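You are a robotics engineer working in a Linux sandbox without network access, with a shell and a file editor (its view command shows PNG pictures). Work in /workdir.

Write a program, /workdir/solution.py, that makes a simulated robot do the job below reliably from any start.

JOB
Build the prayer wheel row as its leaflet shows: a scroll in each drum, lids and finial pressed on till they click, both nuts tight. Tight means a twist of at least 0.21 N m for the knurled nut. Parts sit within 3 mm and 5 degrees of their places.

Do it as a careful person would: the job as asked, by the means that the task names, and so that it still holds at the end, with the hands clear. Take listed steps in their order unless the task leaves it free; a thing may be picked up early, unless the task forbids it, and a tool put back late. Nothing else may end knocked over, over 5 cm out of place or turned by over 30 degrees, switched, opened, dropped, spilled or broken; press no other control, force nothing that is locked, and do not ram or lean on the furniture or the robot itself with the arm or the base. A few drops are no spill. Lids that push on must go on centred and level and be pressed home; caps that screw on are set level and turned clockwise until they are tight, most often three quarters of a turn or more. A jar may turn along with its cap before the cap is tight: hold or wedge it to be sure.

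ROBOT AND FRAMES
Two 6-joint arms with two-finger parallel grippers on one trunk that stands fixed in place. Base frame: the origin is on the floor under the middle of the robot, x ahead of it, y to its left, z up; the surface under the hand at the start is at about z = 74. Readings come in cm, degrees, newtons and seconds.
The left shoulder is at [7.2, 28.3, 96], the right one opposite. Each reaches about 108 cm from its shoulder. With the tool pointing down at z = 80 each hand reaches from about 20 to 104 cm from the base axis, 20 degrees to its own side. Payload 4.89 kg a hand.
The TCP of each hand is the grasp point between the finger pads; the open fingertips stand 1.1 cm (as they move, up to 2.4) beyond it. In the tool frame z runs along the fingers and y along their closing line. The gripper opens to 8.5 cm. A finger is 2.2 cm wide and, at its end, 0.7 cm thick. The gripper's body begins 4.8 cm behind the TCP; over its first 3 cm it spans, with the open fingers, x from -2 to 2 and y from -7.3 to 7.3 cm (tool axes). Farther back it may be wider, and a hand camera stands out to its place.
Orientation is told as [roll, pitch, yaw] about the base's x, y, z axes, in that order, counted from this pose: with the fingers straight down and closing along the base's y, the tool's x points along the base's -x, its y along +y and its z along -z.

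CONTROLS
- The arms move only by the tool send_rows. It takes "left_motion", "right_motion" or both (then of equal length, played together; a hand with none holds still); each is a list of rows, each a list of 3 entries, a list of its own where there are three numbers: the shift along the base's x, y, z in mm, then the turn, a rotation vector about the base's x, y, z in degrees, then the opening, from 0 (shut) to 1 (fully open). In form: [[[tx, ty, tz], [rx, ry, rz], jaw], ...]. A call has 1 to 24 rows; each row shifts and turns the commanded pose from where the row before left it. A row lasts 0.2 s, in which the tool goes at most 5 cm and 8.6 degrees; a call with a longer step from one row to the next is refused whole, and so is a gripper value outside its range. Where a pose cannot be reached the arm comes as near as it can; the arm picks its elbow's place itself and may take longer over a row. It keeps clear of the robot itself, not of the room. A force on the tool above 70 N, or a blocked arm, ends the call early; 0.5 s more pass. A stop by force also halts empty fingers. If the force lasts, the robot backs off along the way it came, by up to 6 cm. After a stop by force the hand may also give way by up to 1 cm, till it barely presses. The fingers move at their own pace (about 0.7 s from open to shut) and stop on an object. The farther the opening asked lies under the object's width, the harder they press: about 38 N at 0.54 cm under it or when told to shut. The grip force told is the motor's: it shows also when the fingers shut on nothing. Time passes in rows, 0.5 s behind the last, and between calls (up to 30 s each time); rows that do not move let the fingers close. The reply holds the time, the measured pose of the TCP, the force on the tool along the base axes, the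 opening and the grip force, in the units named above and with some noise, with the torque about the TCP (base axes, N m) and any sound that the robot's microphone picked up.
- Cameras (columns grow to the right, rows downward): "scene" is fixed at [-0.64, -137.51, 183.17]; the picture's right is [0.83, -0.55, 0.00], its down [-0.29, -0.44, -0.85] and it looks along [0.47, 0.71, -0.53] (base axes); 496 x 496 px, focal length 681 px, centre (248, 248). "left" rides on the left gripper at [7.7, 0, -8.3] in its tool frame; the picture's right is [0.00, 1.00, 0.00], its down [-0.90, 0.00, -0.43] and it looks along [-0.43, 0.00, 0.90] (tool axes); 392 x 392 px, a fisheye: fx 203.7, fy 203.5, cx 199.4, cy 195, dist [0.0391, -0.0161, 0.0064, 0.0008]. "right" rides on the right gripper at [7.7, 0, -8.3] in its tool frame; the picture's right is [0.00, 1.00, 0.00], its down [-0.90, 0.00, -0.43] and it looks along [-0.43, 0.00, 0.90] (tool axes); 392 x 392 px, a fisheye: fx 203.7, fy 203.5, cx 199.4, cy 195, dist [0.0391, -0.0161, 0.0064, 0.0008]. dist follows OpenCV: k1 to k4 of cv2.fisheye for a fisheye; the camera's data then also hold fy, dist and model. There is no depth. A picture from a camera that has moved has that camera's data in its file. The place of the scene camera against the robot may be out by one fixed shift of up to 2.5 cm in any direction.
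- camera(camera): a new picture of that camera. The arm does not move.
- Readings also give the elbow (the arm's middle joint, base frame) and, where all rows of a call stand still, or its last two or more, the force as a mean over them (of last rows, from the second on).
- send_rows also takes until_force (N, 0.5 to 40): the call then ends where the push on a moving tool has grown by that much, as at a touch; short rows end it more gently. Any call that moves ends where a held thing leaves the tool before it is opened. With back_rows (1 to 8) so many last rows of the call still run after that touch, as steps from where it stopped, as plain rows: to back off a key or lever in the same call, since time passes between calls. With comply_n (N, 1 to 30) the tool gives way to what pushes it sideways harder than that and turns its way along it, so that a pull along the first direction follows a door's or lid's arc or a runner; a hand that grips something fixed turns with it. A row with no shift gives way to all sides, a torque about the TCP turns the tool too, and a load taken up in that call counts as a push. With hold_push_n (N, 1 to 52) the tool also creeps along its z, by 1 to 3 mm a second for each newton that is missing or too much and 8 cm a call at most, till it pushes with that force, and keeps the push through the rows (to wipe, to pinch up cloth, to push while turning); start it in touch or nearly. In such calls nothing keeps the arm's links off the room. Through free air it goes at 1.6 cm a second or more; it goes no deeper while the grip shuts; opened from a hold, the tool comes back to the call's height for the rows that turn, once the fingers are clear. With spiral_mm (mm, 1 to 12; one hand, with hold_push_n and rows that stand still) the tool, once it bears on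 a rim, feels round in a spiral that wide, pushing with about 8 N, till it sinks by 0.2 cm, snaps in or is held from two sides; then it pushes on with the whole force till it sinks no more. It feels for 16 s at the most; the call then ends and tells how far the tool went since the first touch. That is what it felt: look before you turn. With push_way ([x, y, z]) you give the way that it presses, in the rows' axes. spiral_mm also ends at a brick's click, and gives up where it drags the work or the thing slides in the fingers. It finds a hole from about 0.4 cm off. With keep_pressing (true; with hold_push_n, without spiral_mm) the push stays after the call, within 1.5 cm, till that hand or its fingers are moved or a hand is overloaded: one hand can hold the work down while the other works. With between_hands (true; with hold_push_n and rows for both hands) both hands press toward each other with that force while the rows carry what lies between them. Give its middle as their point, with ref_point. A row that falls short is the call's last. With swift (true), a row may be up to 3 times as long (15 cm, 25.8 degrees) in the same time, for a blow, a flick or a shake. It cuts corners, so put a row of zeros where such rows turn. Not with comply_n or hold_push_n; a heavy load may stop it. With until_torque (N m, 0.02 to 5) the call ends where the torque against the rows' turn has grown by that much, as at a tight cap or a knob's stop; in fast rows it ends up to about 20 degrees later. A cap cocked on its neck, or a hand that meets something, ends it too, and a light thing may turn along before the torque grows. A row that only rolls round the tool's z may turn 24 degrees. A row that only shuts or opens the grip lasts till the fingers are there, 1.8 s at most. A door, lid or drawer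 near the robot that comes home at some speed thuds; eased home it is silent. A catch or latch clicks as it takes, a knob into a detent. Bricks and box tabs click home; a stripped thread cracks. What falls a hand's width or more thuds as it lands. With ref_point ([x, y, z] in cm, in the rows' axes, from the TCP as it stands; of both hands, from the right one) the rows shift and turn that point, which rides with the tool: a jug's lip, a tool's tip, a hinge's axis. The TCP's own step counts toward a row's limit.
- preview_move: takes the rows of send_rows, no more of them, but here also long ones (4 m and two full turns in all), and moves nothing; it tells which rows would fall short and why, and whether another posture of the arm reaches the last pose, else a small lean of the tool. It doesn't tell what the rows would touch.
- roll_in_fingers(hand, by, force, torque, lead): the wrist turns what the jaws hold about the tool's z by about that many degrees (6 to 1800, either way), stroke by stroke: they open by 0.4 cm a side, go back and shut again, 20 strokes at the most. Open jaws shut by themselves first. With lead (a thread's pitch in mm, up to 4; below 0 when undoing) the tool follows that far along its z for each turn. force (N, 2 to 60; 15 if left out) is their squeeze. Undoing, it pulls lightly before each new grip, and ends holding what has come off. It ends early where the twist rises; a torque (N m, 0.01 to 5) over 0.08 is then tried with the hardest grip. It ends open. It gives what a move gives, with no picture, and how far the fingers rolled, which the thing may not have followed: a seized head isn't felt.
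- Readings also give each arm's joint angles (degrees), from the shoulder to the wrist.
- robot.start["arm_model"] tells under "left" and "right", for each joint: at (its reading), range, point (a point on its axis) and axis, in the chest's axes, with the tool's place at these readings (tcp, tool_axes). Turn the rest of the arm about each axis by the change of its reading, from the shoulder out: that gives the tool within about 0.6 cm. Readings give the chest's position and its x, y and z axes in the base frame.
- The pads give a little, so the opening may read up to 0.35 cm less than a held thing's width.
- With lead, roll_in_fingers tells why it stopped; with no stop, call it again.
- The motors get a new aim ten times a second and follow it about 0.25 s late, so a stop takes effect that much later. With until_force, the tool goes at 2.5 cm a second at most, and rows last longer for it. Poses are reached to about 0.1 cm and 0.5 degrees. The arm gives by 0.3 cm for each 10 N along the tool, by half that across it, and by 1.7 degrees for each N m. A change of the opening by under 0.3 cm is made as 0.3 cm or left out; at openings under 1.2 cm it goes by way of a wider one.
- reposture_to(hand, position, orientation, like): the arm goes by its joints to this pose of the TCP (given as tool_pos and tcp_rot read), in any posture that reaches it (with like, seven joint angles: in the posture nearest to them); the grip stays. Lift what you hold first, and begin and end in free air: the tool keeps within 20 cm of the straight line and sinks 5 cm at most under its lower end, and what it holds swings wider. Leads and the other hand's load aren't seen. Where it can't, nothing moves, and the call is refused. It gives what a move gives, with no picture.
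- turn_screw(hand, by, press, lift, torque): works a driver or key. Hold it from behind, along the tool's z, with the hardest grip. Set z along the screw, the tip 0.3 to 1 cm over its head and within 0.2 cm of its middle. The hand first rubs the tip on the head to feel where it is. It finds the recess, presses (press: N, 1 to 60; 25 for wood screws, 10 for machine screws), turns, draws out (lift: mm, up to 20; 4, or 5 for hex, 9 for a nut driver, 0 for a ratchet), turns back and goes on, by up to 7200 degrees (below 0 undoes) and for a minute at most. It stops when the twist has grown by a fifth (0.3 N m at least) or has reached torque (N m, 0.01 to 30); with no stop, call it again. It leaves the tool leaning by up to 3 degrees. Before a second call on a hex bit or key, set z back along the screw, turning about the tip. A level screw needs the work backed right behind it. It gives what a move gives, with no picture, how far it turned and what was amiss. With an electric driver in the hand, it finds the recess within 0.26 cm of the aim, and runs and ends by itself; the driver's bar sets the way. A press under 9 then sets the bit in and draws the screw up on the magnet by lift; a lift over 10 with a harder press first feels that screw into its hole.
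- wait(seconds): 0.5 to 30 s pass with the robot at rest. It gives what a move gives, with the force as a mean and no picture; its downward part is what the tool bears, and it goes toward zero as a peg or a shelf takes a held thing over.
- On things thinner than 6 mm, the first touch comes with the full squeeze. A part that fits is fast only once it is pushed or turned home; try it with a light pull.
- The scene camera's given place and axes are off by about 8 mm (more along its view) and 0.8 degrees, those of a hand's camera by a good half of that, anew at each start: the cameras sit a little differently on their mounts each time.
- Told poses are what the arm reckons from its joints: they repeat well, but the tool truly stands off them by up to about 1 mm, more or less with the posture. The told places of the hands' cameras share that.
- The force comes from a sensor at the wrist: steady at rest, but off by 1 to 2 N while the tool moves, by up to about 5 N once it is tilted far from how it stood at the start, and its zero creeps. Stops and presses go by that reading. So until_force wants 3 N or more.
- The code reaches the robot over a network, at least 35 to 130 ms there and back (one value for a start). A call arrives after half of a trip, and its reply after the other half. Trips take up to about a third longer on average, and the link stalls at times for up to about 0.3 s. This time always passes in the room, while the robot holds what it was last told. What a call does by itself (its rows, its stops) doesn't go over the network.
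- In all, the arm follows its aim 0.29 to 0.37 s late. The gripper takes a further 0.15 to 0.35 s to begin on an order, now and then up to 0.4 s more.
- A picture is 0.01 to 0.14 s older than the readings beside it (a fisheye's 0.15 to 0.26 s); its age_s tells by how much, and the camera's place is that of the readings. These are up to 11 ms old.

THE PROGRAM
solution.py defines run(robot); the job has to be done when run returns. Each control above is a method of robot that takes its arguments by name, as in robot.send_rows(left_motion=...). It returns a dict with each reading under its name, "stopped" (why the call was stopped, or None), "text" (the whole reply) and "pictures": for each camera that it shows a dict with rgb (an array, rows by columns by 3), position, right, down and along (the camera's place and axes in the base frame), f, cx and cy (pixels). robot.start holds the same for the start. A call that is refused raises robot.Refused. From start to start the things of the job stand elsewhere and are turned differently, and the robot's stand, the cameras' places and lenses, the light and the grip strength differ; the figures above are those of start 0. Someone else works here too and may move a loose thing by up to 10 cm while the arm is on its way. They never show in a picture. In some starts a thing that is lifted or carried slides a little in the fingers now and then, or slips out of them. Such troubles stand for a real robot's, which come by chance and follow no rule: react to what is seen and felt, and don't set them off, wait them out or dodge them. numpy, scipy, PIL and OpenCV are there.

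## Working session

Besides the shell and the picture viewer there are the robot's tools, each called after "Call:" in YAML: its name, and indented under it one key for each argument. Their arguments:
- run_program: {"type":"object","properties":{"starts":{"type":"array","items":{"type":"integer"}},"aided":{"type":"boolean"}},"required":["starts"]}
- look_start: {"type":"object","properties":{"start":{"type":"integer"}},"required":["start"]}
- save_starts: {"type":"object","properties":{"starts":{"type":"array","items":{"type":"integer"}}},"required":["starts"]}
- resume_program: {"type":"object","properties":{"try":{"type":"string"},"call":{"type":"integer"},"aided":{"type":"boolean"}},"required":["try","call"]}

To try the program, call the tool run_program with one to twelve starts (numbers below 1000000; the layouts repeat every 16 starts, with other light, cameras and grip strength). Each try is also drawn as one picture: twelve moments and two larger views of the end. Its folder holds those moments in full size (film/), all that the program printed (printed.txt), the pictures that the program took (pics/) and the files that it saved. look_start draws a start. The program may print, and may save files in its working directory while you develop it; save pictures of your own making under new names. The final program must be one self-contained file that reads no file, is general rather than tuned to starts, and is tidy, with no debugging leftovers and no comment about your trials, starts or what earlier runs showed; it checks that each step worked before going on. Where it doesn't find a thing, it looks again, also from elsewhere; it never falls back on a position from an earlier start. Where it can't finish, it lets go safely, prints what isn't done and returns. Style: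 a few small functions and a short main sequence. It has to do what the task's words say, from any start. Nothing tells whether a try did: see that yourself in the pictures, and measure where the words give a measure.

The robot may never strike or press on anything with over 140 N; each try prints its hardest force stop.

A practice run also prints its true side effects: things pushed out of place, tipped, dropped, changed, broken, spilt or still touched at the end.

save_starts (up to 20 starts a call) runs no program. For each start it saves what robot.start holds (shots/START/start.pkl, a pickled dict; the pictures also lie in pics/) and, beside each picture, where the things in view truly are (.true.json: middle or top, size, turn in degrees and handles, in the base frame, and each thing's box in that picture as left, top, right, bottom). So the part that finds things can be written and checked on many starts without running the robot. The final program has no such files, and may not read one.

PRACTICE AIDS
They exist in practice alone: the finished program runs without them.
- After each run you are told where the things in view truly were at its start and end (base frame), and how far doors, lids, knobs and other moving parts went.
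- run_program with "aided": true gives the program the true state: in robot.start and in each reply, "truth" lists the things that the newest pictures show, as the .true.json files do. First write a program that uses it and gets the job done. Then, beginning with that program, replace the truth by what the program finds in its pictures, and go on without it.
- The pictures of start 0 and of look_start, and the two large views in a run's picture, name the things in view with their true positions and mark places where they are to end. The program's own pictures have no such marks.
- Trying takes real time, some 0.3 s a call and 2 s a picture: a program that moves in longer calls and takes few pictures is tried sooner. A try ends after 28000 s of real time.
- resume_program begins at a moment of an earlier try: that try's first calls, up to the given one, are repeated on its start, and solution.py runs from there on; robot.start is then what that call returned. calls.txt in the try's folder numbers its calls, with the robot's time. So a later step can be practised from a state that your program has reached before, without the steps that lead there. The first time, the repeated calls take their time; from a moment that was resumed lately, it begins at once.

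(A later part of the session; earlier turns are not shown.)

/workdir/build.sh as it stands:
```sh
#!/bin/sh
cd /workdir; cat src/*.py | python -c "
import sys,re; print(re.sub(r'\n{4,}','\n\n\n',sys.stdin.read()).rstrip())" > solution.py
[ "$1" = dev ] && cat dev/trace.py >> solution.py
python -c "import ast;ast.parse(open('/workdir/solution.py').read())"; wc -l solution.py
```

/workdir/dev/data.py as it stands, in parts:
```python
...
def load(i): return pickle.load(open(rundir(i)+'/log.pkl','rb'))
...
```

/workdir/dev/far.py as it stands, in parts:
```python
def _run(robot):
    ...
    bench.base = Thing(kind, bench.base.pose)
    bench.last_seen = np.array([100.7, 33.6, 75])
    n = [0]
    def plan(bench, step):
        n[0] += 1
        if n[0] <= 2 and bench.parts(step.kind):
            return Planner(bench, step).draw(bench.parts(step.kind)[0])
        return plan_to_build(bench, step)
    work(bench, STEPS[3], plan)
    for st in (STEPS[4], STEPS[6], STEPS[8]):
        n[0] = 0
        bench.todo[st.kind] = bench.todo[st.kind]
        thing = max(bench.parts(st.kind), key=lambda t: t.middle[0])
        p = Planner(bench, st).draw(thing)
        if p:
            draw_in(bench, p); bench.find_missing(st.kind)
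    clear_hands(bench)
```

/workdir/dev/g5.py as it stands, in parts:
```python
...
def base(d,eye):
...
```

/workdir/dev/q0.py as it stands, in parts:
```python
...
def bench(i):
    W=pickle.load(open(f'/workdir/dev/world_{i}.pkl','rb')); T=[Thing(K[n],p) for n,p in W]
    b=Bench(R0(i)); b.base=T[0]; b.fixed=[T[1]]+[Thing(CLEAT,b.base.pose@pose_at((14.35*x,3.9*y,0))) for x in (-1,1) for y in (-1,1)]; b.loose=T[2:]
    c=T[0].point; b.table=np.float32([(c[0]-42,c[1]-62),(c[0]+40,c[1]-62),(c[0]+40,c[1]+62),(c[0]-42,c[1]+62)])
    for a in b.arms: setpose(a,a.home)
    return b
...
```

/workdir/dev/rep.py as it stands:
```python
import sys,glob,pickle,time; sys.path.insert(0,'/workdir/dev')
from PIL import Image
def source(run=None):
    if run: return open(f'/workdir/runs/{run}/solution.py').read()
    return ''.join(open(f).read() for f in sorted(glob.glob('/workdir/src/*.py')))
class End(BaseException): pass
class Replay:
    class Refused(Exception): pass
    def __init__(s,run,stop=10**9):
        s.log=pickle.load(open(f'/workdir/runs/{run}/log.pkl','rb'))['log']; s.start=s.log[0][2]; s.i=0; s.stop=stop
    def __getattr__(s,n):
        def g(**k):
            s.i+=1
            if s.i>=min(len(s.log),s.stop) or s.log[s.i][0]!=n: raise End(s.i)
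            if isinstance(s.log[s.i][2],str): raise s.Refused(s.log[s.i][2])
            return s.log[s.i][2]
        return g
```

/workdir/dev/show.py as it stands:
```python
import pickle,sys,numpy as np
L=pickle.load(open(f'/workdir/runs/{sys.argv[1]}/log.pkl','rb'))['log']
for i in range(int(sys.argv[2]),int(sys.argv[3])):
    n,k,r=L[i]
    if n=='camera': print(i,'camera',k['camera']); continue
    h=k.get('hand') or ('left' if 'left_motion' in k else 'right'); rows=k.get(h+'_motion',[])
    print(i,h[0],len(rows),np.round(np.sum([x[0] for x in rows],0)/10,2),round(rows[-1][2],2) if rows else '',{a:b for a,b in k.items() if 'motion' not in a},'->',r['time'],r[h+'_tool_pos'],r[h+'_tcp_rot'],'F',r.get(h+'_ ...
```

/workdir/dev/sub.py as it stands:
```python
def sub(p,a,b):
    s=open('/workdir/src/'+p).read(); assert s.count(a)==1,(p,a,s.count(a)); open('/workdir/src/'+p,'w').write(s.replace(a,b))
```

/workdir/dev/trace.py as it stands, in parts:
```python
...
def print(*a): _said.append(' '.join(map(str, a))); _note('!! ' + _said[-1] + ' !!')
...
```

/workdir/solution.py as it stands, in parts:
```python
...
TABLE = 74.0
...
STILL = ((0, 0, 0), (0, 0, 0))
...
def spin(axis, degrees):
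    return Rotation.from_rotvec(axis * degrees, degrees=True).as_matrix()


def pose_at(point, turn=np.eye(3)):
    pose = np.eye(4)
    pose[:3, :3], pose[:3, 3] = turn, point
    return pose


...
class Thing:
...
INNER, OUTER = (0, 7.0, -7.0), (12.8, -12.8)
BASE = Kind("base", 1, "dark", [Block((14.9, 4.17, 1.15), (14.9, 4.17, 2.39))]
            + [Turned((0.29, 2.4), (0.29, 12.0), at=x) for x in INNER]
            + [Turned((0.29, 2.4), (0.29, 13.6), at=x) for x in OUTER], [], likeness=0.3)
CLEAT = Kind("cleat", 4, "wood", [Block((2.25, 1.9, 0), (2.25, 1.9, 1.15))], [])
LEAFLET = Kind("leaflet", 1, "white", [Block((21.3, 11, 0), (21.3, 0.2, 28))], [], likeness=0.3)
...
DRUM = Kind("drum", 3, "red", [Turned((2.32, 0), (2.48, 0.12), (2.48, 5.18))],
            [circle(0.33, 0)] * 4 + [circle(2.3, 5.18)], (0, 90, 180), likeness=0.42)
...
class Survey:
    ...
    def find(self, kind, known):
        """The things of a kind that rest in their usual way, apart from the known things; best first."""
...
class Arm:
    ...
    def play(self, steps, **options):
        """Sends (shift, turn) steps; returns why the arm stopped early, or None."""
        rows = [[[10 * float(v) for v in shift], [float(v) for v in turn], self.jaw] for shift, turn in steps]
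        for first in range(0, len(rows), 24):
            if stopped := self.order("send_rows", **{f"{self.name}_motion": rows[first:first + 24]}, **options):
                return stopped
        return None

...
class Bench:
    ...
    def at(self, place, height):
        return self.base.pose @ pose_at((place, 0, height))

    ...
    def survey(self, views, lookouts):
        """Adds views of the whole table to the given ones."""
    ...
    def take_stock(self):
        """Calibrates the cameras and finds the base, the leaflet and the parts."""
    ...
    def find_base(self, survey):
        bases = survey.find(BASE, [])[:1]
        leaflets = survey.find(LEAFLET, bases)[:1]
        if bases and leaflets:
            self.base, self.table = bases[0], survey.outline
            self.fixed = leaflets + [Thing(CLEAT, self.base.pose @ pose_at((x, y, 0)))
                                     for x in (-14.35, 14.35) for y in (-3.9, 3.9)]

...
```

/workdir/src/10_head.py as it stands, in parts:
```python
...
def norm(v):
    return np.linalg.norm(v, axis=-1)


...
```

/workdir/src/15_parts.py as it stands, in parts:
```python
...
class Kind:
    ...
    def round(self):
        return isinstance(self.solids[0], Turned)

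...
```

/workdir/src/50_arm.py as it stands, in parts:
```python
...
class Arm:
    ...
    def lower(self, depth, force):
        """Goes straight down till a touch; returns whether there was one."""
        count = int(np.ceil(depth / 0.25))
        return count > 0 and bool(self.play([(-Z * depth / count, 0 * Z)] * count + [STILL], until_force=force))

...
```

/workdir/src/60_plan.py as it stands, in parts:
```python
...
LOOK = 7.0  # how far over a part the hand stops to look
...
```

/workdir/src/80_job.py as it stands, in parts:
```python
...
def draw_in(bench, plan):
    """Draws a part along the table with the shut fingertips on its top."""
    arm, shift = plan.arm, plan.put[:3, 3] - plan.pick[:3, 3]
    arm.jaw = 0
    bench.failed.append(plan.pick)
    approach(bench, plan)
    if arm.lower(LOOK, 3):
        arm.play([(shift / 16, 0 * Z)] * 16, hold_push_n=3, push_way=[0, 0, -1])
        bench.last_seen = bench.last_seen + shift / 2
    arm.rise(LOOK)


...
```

```bash
cd /workdir && d=$(ls -d runs/*_start137 | tail -1); echo $d; cat $d/trace.txt | cut -c1-420
```

```text
runs/034_start137
SURVEY SURVEY 
Traceback (most recent call last):
  File "solution.py", line 1544, in run
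    try: _run(_L)
         ~~~~^^^^
  File "solution.py", line 1561, in _run
    bench.take_stock()
    ~~~~~~~~~~~~~~~~^^
  File "solution.py", line 1500, in g
    r = f(*a, **k)
  File "solution.py", line 1161, in take_stock
    raise Trouble("the base or its leaflet is not to be seen")
<run_path>.Trouble: the base or its leaflet is not to be seen
 
end t=1021.6 calls=76 cpu=33 mem=379 
```

```bash
cd /workdir && python - <<'EOF'
s=open('dev/far.py').read()
s=s.replace("    bench.take_stock()\n","""    def find_base(survey):
        bench.base, bench.table = Thing(BASE, pose_at((83, -12, TABLE), spin(Z, 90))), survey.outline
        bench.fixed = survey.find(LEAFLET, [])[:1] + [Thing(CLEAT, bench.base.pose @ pose_at((x, y, 0))) for x in (-14.35, 14.35) for y in (-3.9, 3.9)]
        bench.fixed += [Thing(DRUM, bench.at(p, 3.6)) for p in INNER]
    bench.find_base = find_base
    bench.take_stock()
    del bench.fixed[-3:]
""")
open('dev/far.py','w').write(s)
EOF
./build.sh dev && cat dev/far.py >> solution.py
```

```text
1550 solution.py
```

Call:
resume_program:
  try: "031_start137"
  call: 346

```text
start 137: the program ran to its end; ended at 1429 s after 218 calls; force stops 0; side effects: none; picture: runs/035_start137/film.png
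truly, at the start (base frame, cm): bearing collar middle [76.4, -31.0, 74.6], turned 60.0 degrees; copper drum middle [78.8, 17.3, 76.6], turned -7.0 degrees; prayer scroll middle [78.6, 28.3, 75.9], turned -161.0 degrees; bearing collar middle [86.0, 10.6, 74.6], turned 134.0 degrees; copper drum middle [54.1, 7.7, 76.6], turned -137.0 degrees; prayer scroll middle [94.3, 0.4, 75.9], turned 9.0 degrees; bearing collar middle [57.9, -26.1, 74.6], turned 12.0 degrees; copper drum middle [65.3, 20.0, 76.6], turned -46.0 degrees; prayer scroll middle [74.5, 37.6, 75.9], turned 41.0 degrees; turned post middle [103.7, -48.6, 78.5], turned 56.0 degrees; turned post middle [85.4, -43.9, 78.5], turned -90.0 degrees; top beam middle [67.6, -31.6, 75.1], turned -91.0 degrees; ridged roof middle [76.9, -47.9, 76.2], turned -78.0 degrees; drum lid middle [72.0, 4.0, 75.4], turned -42.0 degrees; drum lid middle [94.6, 22.3, 75.4], turned -101.0 degrees; drum lid middle [100.7, 33.6, 75.4], turned 29.0 degrees
truly, at the end (base frame, cm): bearing collar middle [83.1, -19.0, 77.0], turned 11.0 degrees; copper drum middle [83.0, -5.0, 80.2], turned -57.0 degrees; copper drum middle [83.0, -12.0, 80.2], turned -146.0 degrees; copper drum middle [83.1, -19.0, 80.2], turned -46.0 degrees; turned post middle [103.7, -48.6, 78.5], turned 56.0 degrees; turned post middle [85.4, -43.9, 78.5], turned -90.0 degrees; top beam middle [67.6, -31.6, 75.1], turned -91.0 degrees; ridged roof middle [76.9, -47.9, 76.2], turned -78.0 degrees; drum lid middle [83.1, -19.0, 83.6], turned -67.0 degrees; drum lid middle [83.0, -5.0, 83.6], turned -133.0 degrees; drum lid middle [83.0, -12.0, 83.6], turned -12.0 degrees; knurled nut middle [92.5, -33.9, 75.2], turned -98.0 degrees; knurled nut middle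 [97.9, -43.0, 75.2], turned -100.0 degrees; roof finial middle [60.7, -5.2, 74.7], turned -113.0 degrees
1 mishaps; ['Mishap: the lid is not where it was.'] end t=1429.3 calls=219 cpu=67 mem=325
```

```bash
cd /workdir && d=$(ls -d runs/*_start137 | tail -1); echo $d; cat $d/trace.txt | cut -c1-420
```

```text
runs/035_start137
SURVEY SURVEY stock 8/19 base (83.00,-12.00) 90.0 
#76 DRAW lid/0 l lean54 (114.5,41.7) by (-6.0,.0) at z78.7 !! Mishap: the lid is not where it was. !! INSPECT(115,42)=lid/131(113.3,41.4) 
#87 DRAW lid/131 l lean54u (113.3,41.4) by (-6.0,.0) at z80.5 look(-.07,-.04) push3@77.72 INSPECT(110,41)=lid/131(112.4,42.2) 
#100 lid/131 l lean44u (112,42)->lean44u(55,5) look(-.01,.02) g4.09 p(.01,-.00)s9 T2.51 INSPECT(56,4)=lid/131(55.2,3.8) 
#122 lid/131 l lean44 (55,4)->lean46u(60,7) look(-.06,-.03) g5.02 p(-.03,.05)s20 T1.37 INSPECT(61,7)=lid/0(60.4,7.1) 
#145 lid/0 r lean0 (60,7)->0 look(.08,.15) g1.72 p(-.03,-.05)s37 b(.13,.14)s31 T8.32 seat42 g1.72 push20@86.33 <snap> 
#171 DRAW post/0 r lean48u (103.8,-48.5) by (-6.0,.4) at z85.5 look(-.01,.04) push3@85.13 INSPECT(101,-48)=post/0(103.8,-48.5) 
#184 DRAW nut/0 r lean25u (100.7,-42.6) by (-6.0,.0) at z79.1 look(.14,-.01) push3@78.33 INSPECT(98,-43)=nut/0(98.0,-42.9) 
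#199 DRAW finial/100 l lean25u (60.8,-5.1) by (-4.6,3.8) at z78.5 look(-.09,-.08) push3@76.62 INSPECT(59,-3)=finial/100(60.6,-5.2) 
end t=1429.3 calls=219 cpu=67 mem=325 
```

```bash
cd /workdir && python dev/show.py 035_start137 174 180 | cut -c1-260; cd dev; python - <<'EOF'
from sub import sub
sub('80_job.py','arm.play([(shift / 16, 0 * Z)] * 16, hold_push_n=3, push_way=[0, 0, -1])','arm.play([STILL] * 8 + [(shift / 16, 0 * Z)] * 16, hold_push_n=5, push_way=[0, 0, -1])')
EOF
cd ..; ./build.sh dev && cat dev/far.py >> solution.py
```

```text
174 r 24 [ 0.  0. -6.] 0 {'until_force': 3} -> 1296.1 [102.74, -48.06, 85.5] [10.8, -47.1, -8.7] F [-0.4, -1.3, 1.7] 0.0  
175 r 5 [ 0.  0. -1.] 0 {'until_force': 3} -> 1297.4 [102.72, -48.07, 85.35] [10.8, -47.1, -8.7] F [-0.8, -1.6, 2.9] 0.0  ose now lies on the row's line, as far along as the tool got
176 r 16 [-5.99  0.4   0.  ] 0 {'hold_push_n': 3, 'push_way': [0, 0, -1]} -> 1301.5 [96.87, -47.7, 85.13] [10.8, -47.1, -8.7] F [0.0, -1.1, 1.4] 0.0  
177 r 5 [0. 0. 7.] 0 {} -> 1303.3 [96.85, -47.73, 92.09] [10.8, -47.1, -8.7] F [-0.52, -0.96, 1.4] 0.0  
178 r 16 [ 1.64  8.12 -5.09] 1.0 {} -> 1307.6 [98.48, -39.58, 86.98] [0.0, -35.1, -75.0] F [1.31, -0.18, 0.3] 8.48  
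179 camera right
1550 solution.py
```

Call:
resume_program:
  try: "031_start137"
  call: 346

```text
start 137: the program ran to its end; ended at 1440 s after 220 calls; force stops 0; side effects: none; picture: runs/036_start137/film.png
truly, at the start (base frame, cm): bearing collar middle [76.4, -31.0, 74.6], turned 60.0 degrees; copper drum middle [78.8, 17.3, 76.6], turned -7.0 degrees; prayer scroll middle [78.6, 28.3, 75.9], turned -161.0 degrees; bearing collar middle [86.0, 10.6, 74.6], turned 134.0 degrees; copper drum middle [54.1, 7.7, 76.6], turned -137.0 degrees; prayer scroll middle [94.3, 0.4, 75.9], turned 9.0 degrees; bearing collar middle [57.9, -26.1, 74.6], turned 12.0 degrees; copper drum middle [65.3, 20.0, 76.6], turned -46.0 degrees; prayer scroll middle [74.5, 37.6, 75.9], turned 41.0 degrees; turned post middle [103.7, -48.6, 78.5], turned 56.0 degrees; turned post middle [85.4, -43.9, 78.5], turned -90.0 degrees; top beam middle [67.6, -31.6, 75.1], turned -91.0 degrees; ridged roof middle [76.9, -47.9, 76.2], turned -78.0 degrees; drum lid middle [72.0, 4.0, 75.4], turned -42.0 degrees; drum lid middle [94.6, 22.3, 75.4], turned -101.0 degrees; drum lid middle [100.7, 33.6, 75.4], turned 29.0 degrees
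truly, at the end (base frame, cm): bearing collar middle [83.1, -19.0, 77.0], turned 11.0 degrees; copper drum middle [83.0, -5.0, 80.2], turned -57.0 degrees; copper drum middle [83.0, -12.0, 80.2], turned -146.0 degrees; copper drum middle [83.1, -19.0, 80.2], turned -46.0 degrees; turned post middle [98.5, -47.5, 75.3], turned 78.0 degrees; turned post middle [85.4, -43.9, 78.5], turned -90.0 degrees; top beam middle [67.6, -31.6, 75.1], turned -91.0 degrees; ridged roof middle [76.9, -47.9, 76.2], turned -78.0 degrees; drum lid middle [83.1, -19.0, 83.6], turned -67.0 degrees; drum lid middle [83.0, -5.0, 83.6], turned -133.0 degrees; drum lid middle [83.0, -12.0, 83.6], turned -58.0 degrees; knurled nut middle [92.5, -33.9, 75.2], turned -98.0 degrees; knurled nut middle [99.6, -42.4, 75.2], turned -101.0 degrees; roof finial middle [58.4, -5.4, 74.7], turned -106.0 degrees
1 mishaps; ['Mishap: the lid is not where it was.'] end t=1440.1 calls=221 cpu=69 mem=323
```

```bash
cd /workdir && d=$(ls -d runs/*_start137 | tail -1); echo $d; cat $d/trace.txt | cut -c1-420
```

```text
runs/036_start137
SURVEY SURVEY stock 8/19 base (83.00,-12.00) 90.0 
#76 DRAW lid/0 l lean54 (114.4,41.6) by (-6.0,.0) at z78.7 !! Mishap: the lid is not where it was. !! INSPECT(114,42)=lid/131(113.3,41.4) 
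#87 DRAW lid/131 l lean54u (113.3,41.4) by (-6.0,.0) at z80.5 look(-.03,-.05) push5@77.03 INSPECT(110,41)=lid/131(112.7,42.2) 
#100 lid/131 l lean56 (113,42)->lean56(56,5) look(.08,.02) g1.49 p(-.03,-.00)s9 T2.63 INSPECT(56,4)=lid/131(54.4,1.9) 
#124 lid/131 l lean44 (54,2)->lean46u(60,7) look(-.02,.02) g5.02 p(-.03,.04)s18 T1.28 INSPECT(61,7)=lid/0(60.4,7.2) 
#147 lid/0 r lean0 (60,7)->0 look(.11,.14) g1.72 p(-.02,-.03)s40 b(.12,.15)s30 T8.33 seat42 g1.72 push20@86.29 <snap> 
#173 DRAW post/0 r lean48u (103.8,-48.5) by (-6.0,.4) at z85.5 look(-.01,-.01) push5@84.74 INSPECT(101,-48)=post/90(98.5,-47.4) 
#186 DRAW nut/0 r lean25u (100.7,-42.6) by (-5.2,3.0) at z79.1 look(.10,-.05) push5@76.90 INSPECT(98,-41)=nut/0(99.8,-42.3) 
#201 DRAW finial/100 l lean25u (60.8,-5.2) by (-4.6,3.9) at z78.5 look(-.08,-.09) push5@76.65 INSPECT(59,-3)=finial/100(58.3,-5.4) 
end t=1440.1 calls=221 cpu=69 mem=323 
```

```bash
cd /workdir && sed -i 's/for st in (STEPS\[4\], STEPS\[6\], STEPS\[8\]):/for st in (STEPS[4], STEPS[4], STEPS[4], STEPS[4]):/; s/    work(bench, STEPS\[3\], plan)/    bench.find_missing(LID)\n    for _ in range(3):\n        draw_in(bench, Planner(bench, STEPS[3]).draw(bench.parts(LID)[0])) if bench.parts(LID)[0].tilt else bench.forget(bench.parts(LID)[0]); bench.find_missing(LID)/' dev/far.py && ./build.sh dev && cat dev/far.py >> solution.py
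```

```text
1550 solution.py
```

Call:
resume_program:
  try: "031_start137"
  call: 346

```text
start 137: the program ran to its end; ended at 1311 s after 171 calls; force stops 0; side effects: none; picture: runs/037_start137/film.png
truly, at the start (base frame, cm): bearing collar middle [76.4, -31.0, 74.6], turned 60.0 degrees; copper drum middle [78.8, 17.3, 76.6], turned -7.0 degrees; prayer scroll middle [78.6, 28.3, 75.9], turned -161.0 degrees; bearing collar middle [86.0, 10.6, 74.6], turned 134.0 degrees; copper drum middle [54.1, 7.7, 76.6], turned -137.0 degrees; prayer scroll middle [94.3, 0.4, 75.9], turned 9.0 degrees; bearing collar middle [57.9, -26.1, 74.6], turned 12.0 degrees; copper drum middle [65.3, 20.0, 76.6], turned -46.0 degrees; prayer scroll middle [74.5, 37.6, 75.9], turned 41.0 degrees; turned post middle [103.7, -48.6, 78.5], turned 56.0 degrees; turned post middle [85.4, -43.9, 78.5], turned -90.0 degrees; top beam middle [67.6, -31.6, 75.1], turned -91.0 degrees; ridged roof middle [76.9, -47.9, 76.2], turned -78.0 degrees; drum lid middle [72.0, 4.0, 75.4], turned -42.0 degrees; drum lid middle [94.6, 22.3, 75.4], turned -101.0 degrees; drum lid middle [100.7, 33.6, 75.4], turned 29.0 degrees
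truly, at the end (base frame, cm): copper drum middle [83.0, -5.0, 80.2], turned -57.0 degrees; prayer scroll middle [82.9, -12.0, 80.1], turned 175.0 degrees; copper drum middle [83.0, -12.0, 80.2], turned -146.0 degrees; copper drum middle [83.1, -19.0, 80.2], turned -46.0 degrees; turned post middle [87.4, -50.0, 75.3], turned 79.0 degrees; turned post middle [85.4, -43.9, 78.5], turned -90.0 degrees; top beam middle [67.6, -31.6, 75.1], turned -91.0 degrees; ridged roof middle [76.9, -47.9, 76.2], turned -78.0 degrees; drum lid middle [83.1, -19.0, 83.6], turned -67.0 degrees; drum lid middle [83.0, -5.0, 83.6], turned -133.0 degrees; drum lid middle [111.9, 40.5, 75.4], turned 54.0 degrees; knurled nut middle [92.5, -33.9, 75.2], turned -98.0 degrees; knurled nut middle [100.6, -42.7, 75.2], turned -102.0 degrees; roof finial middle [60.7, -5.2, 74.7], turned -113.0 degrees
0 mishaps; [] end t=1311.3 calls=172 cpu=62 mem=318
```

```bash
cd /workdir && d=$(ls -d runs/*_start137 | tail -1); echo $d; cat $d/trace.txt | cut -c1-420; cp /tmp/clean_031.py solution.py
```

```text
runs/037_start137
SURVEY SURVEY stock 7/19 base (83.00,-12.00) 90.0 INSPECT(101,34)=lid/131(113.3,41.4) 
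#85 DRAW lid/131 l lean54u (113.3,41.4) by (-6.0,.0) at z80.5 look(-.06,-.01) push5@76.85 INSPECT(110,41)=lid/180(112.7,40.8) 
#98 DRAW lid/180 l lean54u (112.7,40.8) by (-6.0,.1) at z79.1 look(-.03,-.04) INSPECT(113,41)=lid/180(112.7,40.8) 
#110 DRAW lid/180 l lean54u (112.7,40.8) by (-6.0,.1) at z79.0 look(-.08,-.04) push5@76.42 INSPECT(110,41)=lid/180(111.8,40.5) 
#123 DRAW post/0 r lean48u (103.9,-48.5) by (-6.0,.4) at z85.5 look(-.05,.04) push5@84.87 INSPECT(101,-48)=post/90(98.6,-47.5) 
#139 DRAW post/90 r lean25u (98.6,-47.5) by (-6.0,.4) at z79.2 look(-.04,-.04) push5@78.91 INSPECT(96,-47)=post/90(92.8,-47.2) 
#154 DRAW post/90 r lean0 (92.8,-47.2) by (-5.4,-2.7) at z78.9 look(.01,-.02) push5@78.64 INSPECT(90,-49)=post/90(87.5,-49.9) 
end t=1311.3 calls=172 cpu=62 mem=318 
```

```bash
cd /workdir/dev && python - <<'EOF'
from sub import sub
sub('80_job.py','    if arm.lower(LOOK, 3):','    if arm.lower(LOOK + 1, 3):')
EOF
cat v.py | head -30; cat > s1.py <<'EOF'
import pickle,glob,numpy as np
rows=[]
for f in sorted(glob.glob('/workdir/runs/0[123]*/log.pkl')):
    if f.split('/')[3][:3] not in ('018','021','022','025','030'): continue
    D=pickle.load(open(f,'rb')); L=D['log']
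    base=[x[4] for x in D['fits'] if x[1]=='line_up'][0][:3,3]
    for i,(n,k,r) in enumerate(L):
        if n=='send_rows' and isinstance(r,dict) and r['stopped'] and 'left the tool' in r['stopped']:
            h='left' if 'left_motion' in k else 'right'
            j=max(x[0] for x in D['fits'] if x[1]=='pick_up' and x[0]<=i); kind=[x[2] for x in D['fits'] if x[0]==j][0]
            p0=np.array(L[j-2][2][h+'_tool_pos']); p=np.array(r[h+'_tool_pos'])
            d=np.linalg.norm(np.maximum(np.abs((p-base)[:2])-(4.2,15),0))
            rows.append((i-j,round(np.linalg.norm((p-p0)[:2])),round(p[2]-p0[2]),round(d),kind[:3],round(r['time']-L[j-2][2]['time'],1)))
print(len(rows)); print(' '.join(f'{k}:c{c},xy{xy},z{z},b{d},t{t};' for c,xy,z,d,k,t in sorted(rows,key=lambda r:r[5])))
EOF
python s1.py
```

```text
from rep import *
exec(source())
def getlog(run): return pickle.load(open(f'/workdir/runs/{run}/log.pkl','rb'))
def grid(ims,c,f='/tmp/a.png'):
    ims=ims+[0*ims[0]]*(-len(ims)%c); Image.fromarray(np.vstack([np.hstack(ims[k:k+c]) for k in range(0,len(ims),c)])).save(f)
def overlay(v,t,half,n=300,others=(),col=(0,255,255),C=None):
    C=t.middle if C is None else C
    d=unit(C-v.eye); r=unit(np.cross(d,v.axes[:,1]))*-1; dn=np.cross(d,r)
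    a=np.linspace(-half,half,n); g=C+a[None,:,None]*r+a[:,None,None]*dn
    im=sample(v.rgb,v.pixel(g),cv2.INTER_CUBIC).copy()
    if col is None: return im
    P=t.edges(v.eye)[0]; P=P[v.shows(v.pixel(P))]
    for o in others: P=P[~o.hides(P,v.eye)]
    q=P-v.eye; q=q*(norm(C-v.eye)/(q@d))[:,None]
    for u,w in zip(q@r,q@dn): cv2.circle(im,(int(round((u+half)/2/half*(n-1))),int(round((w+half)/2/half*(n-1)))),0 if n<350 else 1,col,-1)
    return im
def mounts(run):
    import os
    f=f'/workdir/runs/{run}/mounts.pkl'; L=getlog(run)
    if 'mounts' in L: return L['mounts']
    if not os.path.exists(f):
        M={}
        for h in ('left','right'):
            V=[v for i,v in rawviews(L,{h:np.zeros(6)}) ][:6]; M[h]=find_mount(V,np.mean([v.tool[:3,3] for v in V],0))[0]
        pickle.dump(M,open(f,'wb'))
    return pickle.load(open(f,'rb'))
def rawviews(L,M):
    last=None
    for i,(n,k,r) in enumerate(L['log']):
        if n=='camera':Traceback (most recent call last):
  File "/workdir/dev/s1.py", line 6, in <module>
    base=[x[4] for x in D['fits'] if x[1]=='line_up'][0][:3,3]
         ~~~~~~~~~~~~~~~~~~~~~~~~~~~~~~~~~~~~~~~~~~~~^^^
IndexError: list index out of range
```

```bash
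cd /workdir/dev && sed -i "s/    base=\[x\[4\] for x in D\['fits'\] if x\[1\]=='line_up'\]\[0\]\[:3,3\]/    B=[x[4] for x in D['fits'] if x[1]=='line_up']\n    if not B: continue\n    base=B[0][:3,3]/" s1.py && python s1.py; sed -n 30,45p v.py; cat rep.py | head -20
```

```text
45
roo:c0,xy0,z7,b21,t1.2; lid:c0,xy0,z7,b7,t1.2; roo:c0,xy0,z7,b18,t1.2; nut:c0,xy0,z7,b33,t1.2; lid:c0,xy0,z7,b38,t1.3; roo:c0,xy0,z7,b18,t1.3; dru:c0,xy0,z7,b24,t1.4; pos:c0,xy0,z7,b9,t1.4; col:c0,xy0,z7,b11,t1.4; dru:c0,xy0,z7,b25,t1.4; dru:c0,xy0,z7,b25,t1.4; lid:c0,xy0,z7,b9,t1.4; dru:c0,xy0,z7,b36,t1.4; col:c0,xy0,z7,b4,t1.5; roo:c0,xy0,z7,b10,t1.5; dru:c0,xy0,z7,b24,t1.5; dru:c0,xy0,z7,b10,t1.6; col:c1,xy3,z17,b3,t3.1; nut:c1,xy1,z17,b12,t3.2; lid:c1,xy2,z17,b18,t3.2; dru:c1,xy2,z17,b20,t3.3; scr:c1,xy7,z17,b3,t3.4; roo:c1,xy3,z17,b20,t3.4; nut:c1,xy6,z17,b11,t3.5; nut:c1,xy4,z17,b10,t3.5; lid:c1,xy2,z17,b17,t3.5; col:c1,xy6,z17,b0,t3.6; pos:c1,xy8,z17,b12,t3.7; nut:c1,xy8,z17,b21,t3.7; nut:c1,xy9,z17,b9,t3.8; dru:c1,xy10,z17,b7,t3.8; scr:c1,xy10,z17,b0,t4.1; nut:c1,xy20,z17,b13,t4.4; col:c1,xy25,z17,b0,t4.5; roo:c1,xy16,z17,b9,t4.5; roo:c1,xy12,z17,b16,t4.7; fin:c1,xy3,z22,b16,t4.9; nut:c1,xy22,z14,b12,t4.9; fin:c1,xy13,z22,b14,t4.9; scr:c1,xy31,z17,b0,t5.1; scr:c1,xy32,z17,b0,t5.4; fin:c1,xy5,z22,b8,t5.8; nut:c1,xy26,z17,b11,t6.0; roo:c1,xy33,z17,b19,t7.0; roo:c2,xy30,z17,b2,t11.9;
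        if n=='camera':
            h=k['camera']
            if h in M: yield i,View(r['pictures'][h],pose_at(last[h+'_tool_pos'],Rotation.from_euler('xyz',last[h+'_tcp_rot'],degrees=True).as_matrix()@DOWN),last[h+'_opening'],M[h])
        elif isinstance(r,dict): last=r
def allviews(run): return dict(rawviews(getlog(run),mounts(run)))
K={k.name:k for k in KIT+(BASE,LEAFLET)}
import sys,glob,pickle,time; sys.path.insert(0,'/workdir/dev')
from PIL import Image
def source(run=None):
    if run: return open(f'/workdir/runs/{run}/solution.py').read()
    return ''.join(open(f).read() for f in sorted(glob.glob('/workdir/src/*.py')))
class End(BaseException): pass
class Replay:
    class Refused(Exception): pass
    def __init__(s,run,stop=10**9):
        s.log=pickle.load(open(f'/workdir/runs/{run}/log.pkl','rb'))['log']; s.start=s.log[0][2]; s.i=0; s.stop=stop
    def __getattr__(s,n):
        def g(**k):
            s.i+=1
            if s.i>=min(len(s.log),s.stop) or s.log[s.i][0]!=n: raise End(s.i)
            if isinstance(s.log[s.i][2],str): raise s.Refused(s.log[s.i][2])
            return s.log[s.i][2]
        return g
```

```bash
cd /workdir && ls && wc -l src/*.py && cat build.sh && cat src/80_job.py
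```

```text
build.sh
dev
pics
runs
shots
solution.py
src
start0
   91 src/10_head.py
  201 src/15_parts.py
   26 src/17_steps.py
  146 src/20_view.py
  201 src/30_find.py
  167 src/50_arm.py
  235 src/60_plan.py
  150 src/70_bench.py
  261 src/80_job.py
 1478 total
#!/bin/sh
cd /workdir; cat src/*.py | python -c "
import sys,re; print(re.sub(r'\n{4,}','\n\n\n',sys.stdin.read()).rstrip())" > solution.py
[ "$1" = dev ] && cat dev/trace.py >> solution.py
python -c "import ast;ast.parse(open('/workdir/solution.py').read())"; wc -l solution.py


# ---------------------------------------------------------------- handling a part

def held_as(tool, thing):
    """The thing in the tool's frame, as the pads centre and align it."""
    pose = np.linalg.inv(tool) @ thing.pose
    return Thing(thing.kind, pose_at(pose[:3, 3] * (1, 0, 1), spin(Y, heading(pose[[2, 0], 2]))))


def foot_height(arm):
    return arm.carried.point[2] - TABLE


def check_grip(arm):
    if not arm.holding:
        raise Trouble(f"the {arm.load.kind.name} is not in the fingers")


def let_go(arm, rise):
    if arm.load:
        arm.grip(min(1.0, (arm.opening + GAPE) / 8.5))
    arm.load = None
    arm.rise(rise)


def look_at(bench, arm, thing):
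    """Finds a loose thing anew from close by and takes it off the list."""
    bench.forget(thing)
    for found in confirm([thing], [arm.look()], bench.things) + [thing] * (thing in bench.fresh):
        if norm(found.middle - thing.middle) < 1:
            return found
    raise Trouble(f"the {thing.kind.name} is not where it was")


def approach(bench, plan):
    """Takes the hand over a part; returns the part as it is seen from there, and the tool's pose on it."""
    bench.travel(plan.arm, shifted(plan.pick, Z * LOOK))
    thing = look_at(bench, plan.arm, plan.thing)
    pick = thing.pose @ np.linalg.inv(plan.thing.pose) @ plan.pick
    plan.arm.move(shifted(pick, Z * (LOOK - 1)))
    return thing, pick


def draw_in(bench, plan):
    """Draws a part along the table with the shut fingertips on its top."""
    arm, shift = plan.arm, plan.put[:3, 3] - plan.pick[:3, 3]
    arm.jaw = 0
    bench.failed.append(plan.pick)
    approach(bench, plan)
    if arm.lower(LOOK + 1, 3):
        arm.play([STILL] * 8 + [(shift / 16, 0 * Z)] * 16, hold_push_n=5, push_way=[0, 0, -1])
        bench.last_seen = bench.last_seen + shift / 2
    arm.rise(LOOK)


def pick_up(bench, plan):
    """Grips a part and lifts it; returns a view of it in the fingers."""
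    arm, step = plan.arm, plan.step
    arm.jaw = (plan.width + GAPE) / 8.5
    thing, pick = approach(bench, plan)
    arm.lower(arm.pose[2, 3] - pick[2, 3], 6)
    if arm.pose[2, 3] < pick[2, 3] + 0.3:
        arm.grip(step.jaw)
        arm.load, arm.lost = held_as(arm.pose, thing), False
    if not arm.holding or plan.place is not None and abs(arm.opening - step.width) > 0.35:
        bench.failed.append(plan.pick)
        let_go(arm, LOOK)
        raise Trouble(f"the {step.kind.name} was not gripped")
    view = arm.look()
    thing, _ = fit(arm.carried, [view], bench.things, ON_TABLE[:2], doubt=0.05)
    arm.load = Thing(step.kind, np.linalg.inv(arm.pose) @ thing.pose)
    arm.rise(LOOK)
    return view


def set_down(bench, arm, pose):
    """Sets the held part down on the table, with the tool at about the given pose."""
    bench.travel(arm, shifted(pose, Z * LOOK))
    check_grip(arm)
    arm.lower(LOOK + 1.5, 4)
    bench.last_seen = arm.carried.middle
    let_go(arm, LOOK)


def line_up(bench, plan, gripped):
    """Brings the held part just over its rod, pegs or pin."""
    arm, step = plan.arm, plan.step
    yaw = round(heading(plan.put[:, 1]) - heading(bench.base.pose[:, 1]), -1)

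    def tool_at(height):
        return bench.at(plan.place, height) @ pose_at(0 * Z, spin(Z, yaw)) @ np.linalg.inv(arm.load.pose)

    bench.travel(arm, tool_at(step.tip + 1.5))
    check_grip(arm)
    view = arm.look()
    if step.kind is not FINIAL and has_slid(arm.load, gripped, view):  # stood up, the finial glints differently
        raise Trouble(f"the {step.kind.name} has slid in the fingers")
    freedoms = ON_TABLE * [[1], [1], [0.05]]
    bench.base, _ = fit(bench.base, [view], [arm.carried] + bench.loose, freedoms, (3, 2, 1.2), 0.03)
    arm.move(tool_at(step.tip + 0.9))
    arm.move(tool_at(step.tip + 0.5))


def thread(arm, step):
    """Takes the held part down its rod, pegs or pin, feeling for them where it catches."""
    depth, last = step.stop if step.stop > step.seat + 1 else step.stop - 0.5, np.inf
    for _ in range(4):
        arm.lower(foot_height(arm) - depth, 5)
        height = foot_height(arm)
        if height < step.seat - 0.4:
            raise Trouble(f"the {step.kind.name} does not meet its seat")
        stuck_on_rod = last - 0.4 < height < step.tip - 1.2  # let go there, it slides on by itself
        if height < step.stop + 0.25 or stuck_on_rod or not arm.holding:
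            return
        last = height
        arm.rest(4, hold_push_n=8, spiral_mm=4, push_way=[0, 0, -1])
    raise Trouble(f"the {step.kind.name} does not go on")


def screw_tight(arm, step):
    """Runs a nut down its thread; returns whether it has come tight there."""
    if not arm.holding:  # it has slipped onto the thread, and is taken again there
        arm.grip((step.width + GAPE) / 8.5)
        arm.lower(foot_height(arm) - step.stop, 5)
    rolled = 0
    for _ in range(5):
        stopped = arm.order("roll_in_fingers", hand=arm.name, by=720, force=20, torque=0.3, lead=1.0)
        rolled += abs(arm.reply["fingers rolled"])
        if "torque asked" in str(stopped):
            return rolled > 720
    return False


def press(bench, step, arm, pose):
    """Presses a part down from above, harder and harder till it clicks."""
    clicks, arm.jaw = arm.clicks, (step.width + GAPE) / 8.5 if step.kind is LID else 0
    bench.travel(arm, shifted(pose, Z * 2.5))
    arm.lower(arm.pose[2, 3] - pose[2, 3], 6)
    arm.grip(0)
    for force in (20, 35, 50):
        if arm.clicks == clicks:
            arm.rest(8, hold_push_n=force, push_way=[0, 0, -1])
    if step.kind is LID:
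        arm.grip((step.width + GAPE) / 8.5)
    arm.rise(LOOK)
    return arm.clicks > clicks


def check_seat(bench, plan):
    """Looks whether a part is in its place and, if it does not show there, whether it lies beside it."""
    thing = Thing(plan.step.kind, bench.at(plan.place, plan.step.seat))
    arm = min(bench.arms, key=lambda arm: norm(arm.pose[:3, 3] - thing.middle))
    if likeness(thing, [arm.look()], []) > 0.1:
        return True
    bench.last_seen = thing.middle
    bench.find_missing(thing.kind)
    if not bench.missing(thing.kind):
        raise Trouble(f"the {thing.kind.name} has not stayed in its place")
    return False


def press_home(bench, plan):
    """Presses a part home with one hand or the other; returns whether it has clicked."""
    step = plan.step
    for lean, arm in itertools.product((0, 0, 8), sorted(bench.arms, key=lambda arm: arm is not plan.arm)):
        poses = turned_round(step.kind, bench.at(plan.place, step.seat + 0.3), grip_on(step, lean, step.press))
        _, pose = bench.room(arm).best(filter(bench.untried, poses), step.width + GAPE, 2.5)
        if pose is not None:
            with suppress(Trouble):
                if press(bench, step, arm, pose):
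                    return True
            bench.failed.append(pose)
            check_seat(bench, plan)
    return False


def put_on(bench, plan, gripped):
    """Puts the held part in its place and makes it fast there."""
    arm, step, clicks = plan.arm, plan.step, plan.arm.clicks
    line_up(bench, plan, gripped)
    thread(arm, step)
    fast = step.kind is not NUT or screw_tight(arm, step)
    let_go(arm, step.tip + 2 - foot_height(arm))
    fast &= check_seat(bench, plan)
    if step.press and arm.clicks == clicks:
        fast = press_home(bench, plan)
    if not fast:
        bench.doubts.append(f"a {step.kind.name} may not be home")
    bench.todo[step.kind].remove(plan.place)
    bench.base = Thing(bench.base.kind.joined(step.kind, plan.place, step.seat), bench.base.pose)


def empty_hand(bench, plan):
    """After a mishap, sets back a part that is still held, or notes where it was lost."""
    arm = plan.arm
    if arm.holding:
        arm.rise(max(1, plan.step.tip + 2 - foot_height(arm)))
        set_down(bench, arm, plan.pick)
    elif arm.load:
        bench.last_seen = arm.carried.middle
        let_go(arm, 3)


# ---------------------------------------------------------------- the job

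def next_plan(bench, step, make_plan, last):
    """Clears up after the last plan, looks for what is missing, and plans anew."""
    for _ in range(3):
        try:
            if last:
                empty_hand(bench, last)
            for kind in filter(bench.missing, dict.fromkeys([(last.step if last else step).kind, step.kind])):
                bench.find_missing(kind)
            return make_plan(bench, step)
        except Trouble as trouble:
            print(f"Mishap: {trouble}.")
    raise Trouble(f"there is no way on with the {step.kind.name}")


def work(bench, step, make_plan):
    """Follows plans for a step till none is left."""
    plan = None
    for _ in range(24):
        plan = next_plan(bench, step, make_plan, plan)
        if plan is None:
            return
        try:
            if plan.width is None:
                draw_in(bench, plan)
            elif plan.place is None:
                pick_up(bench, plan)
                set_down(bench, plan.arm, plan.put)
            else:
                put_on(bench, plan, pick_up(bench, plan))
        except Trouble as trouble:
            print(f"Mishap: {trouble}.")
    raise Trouble(f"there were too many mishaps with the {step.kind.name}")


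def clear_hands(bench):
    for arm in bench.arms:
        with suppress(Trouble):
            if arm.holding:
                arm.lower(foot_height(arm) + 0.5, 4)
                let_go(arm, LOOK)
            bench.park(arm)


def run(robot):
    bench = Bench(robot)
    try:
        bench.take_stock()
        work(bench, STEPS[-1], plan_to_lay_out)
        for step in STEPS:
            work(bench, step, plan_to_build)
    except Trouble as trouble:
        print(f"Giving up: {trouble}.")
    clear_hands(bench)
    left = [f"{len(places)} x {kind.name} not put on" for kind, places in bench.todo.items() if places] + bench.doubts
    print("Not done: " + "; ".join(left) + "." if left else "The prayer wheel row is built.")
```

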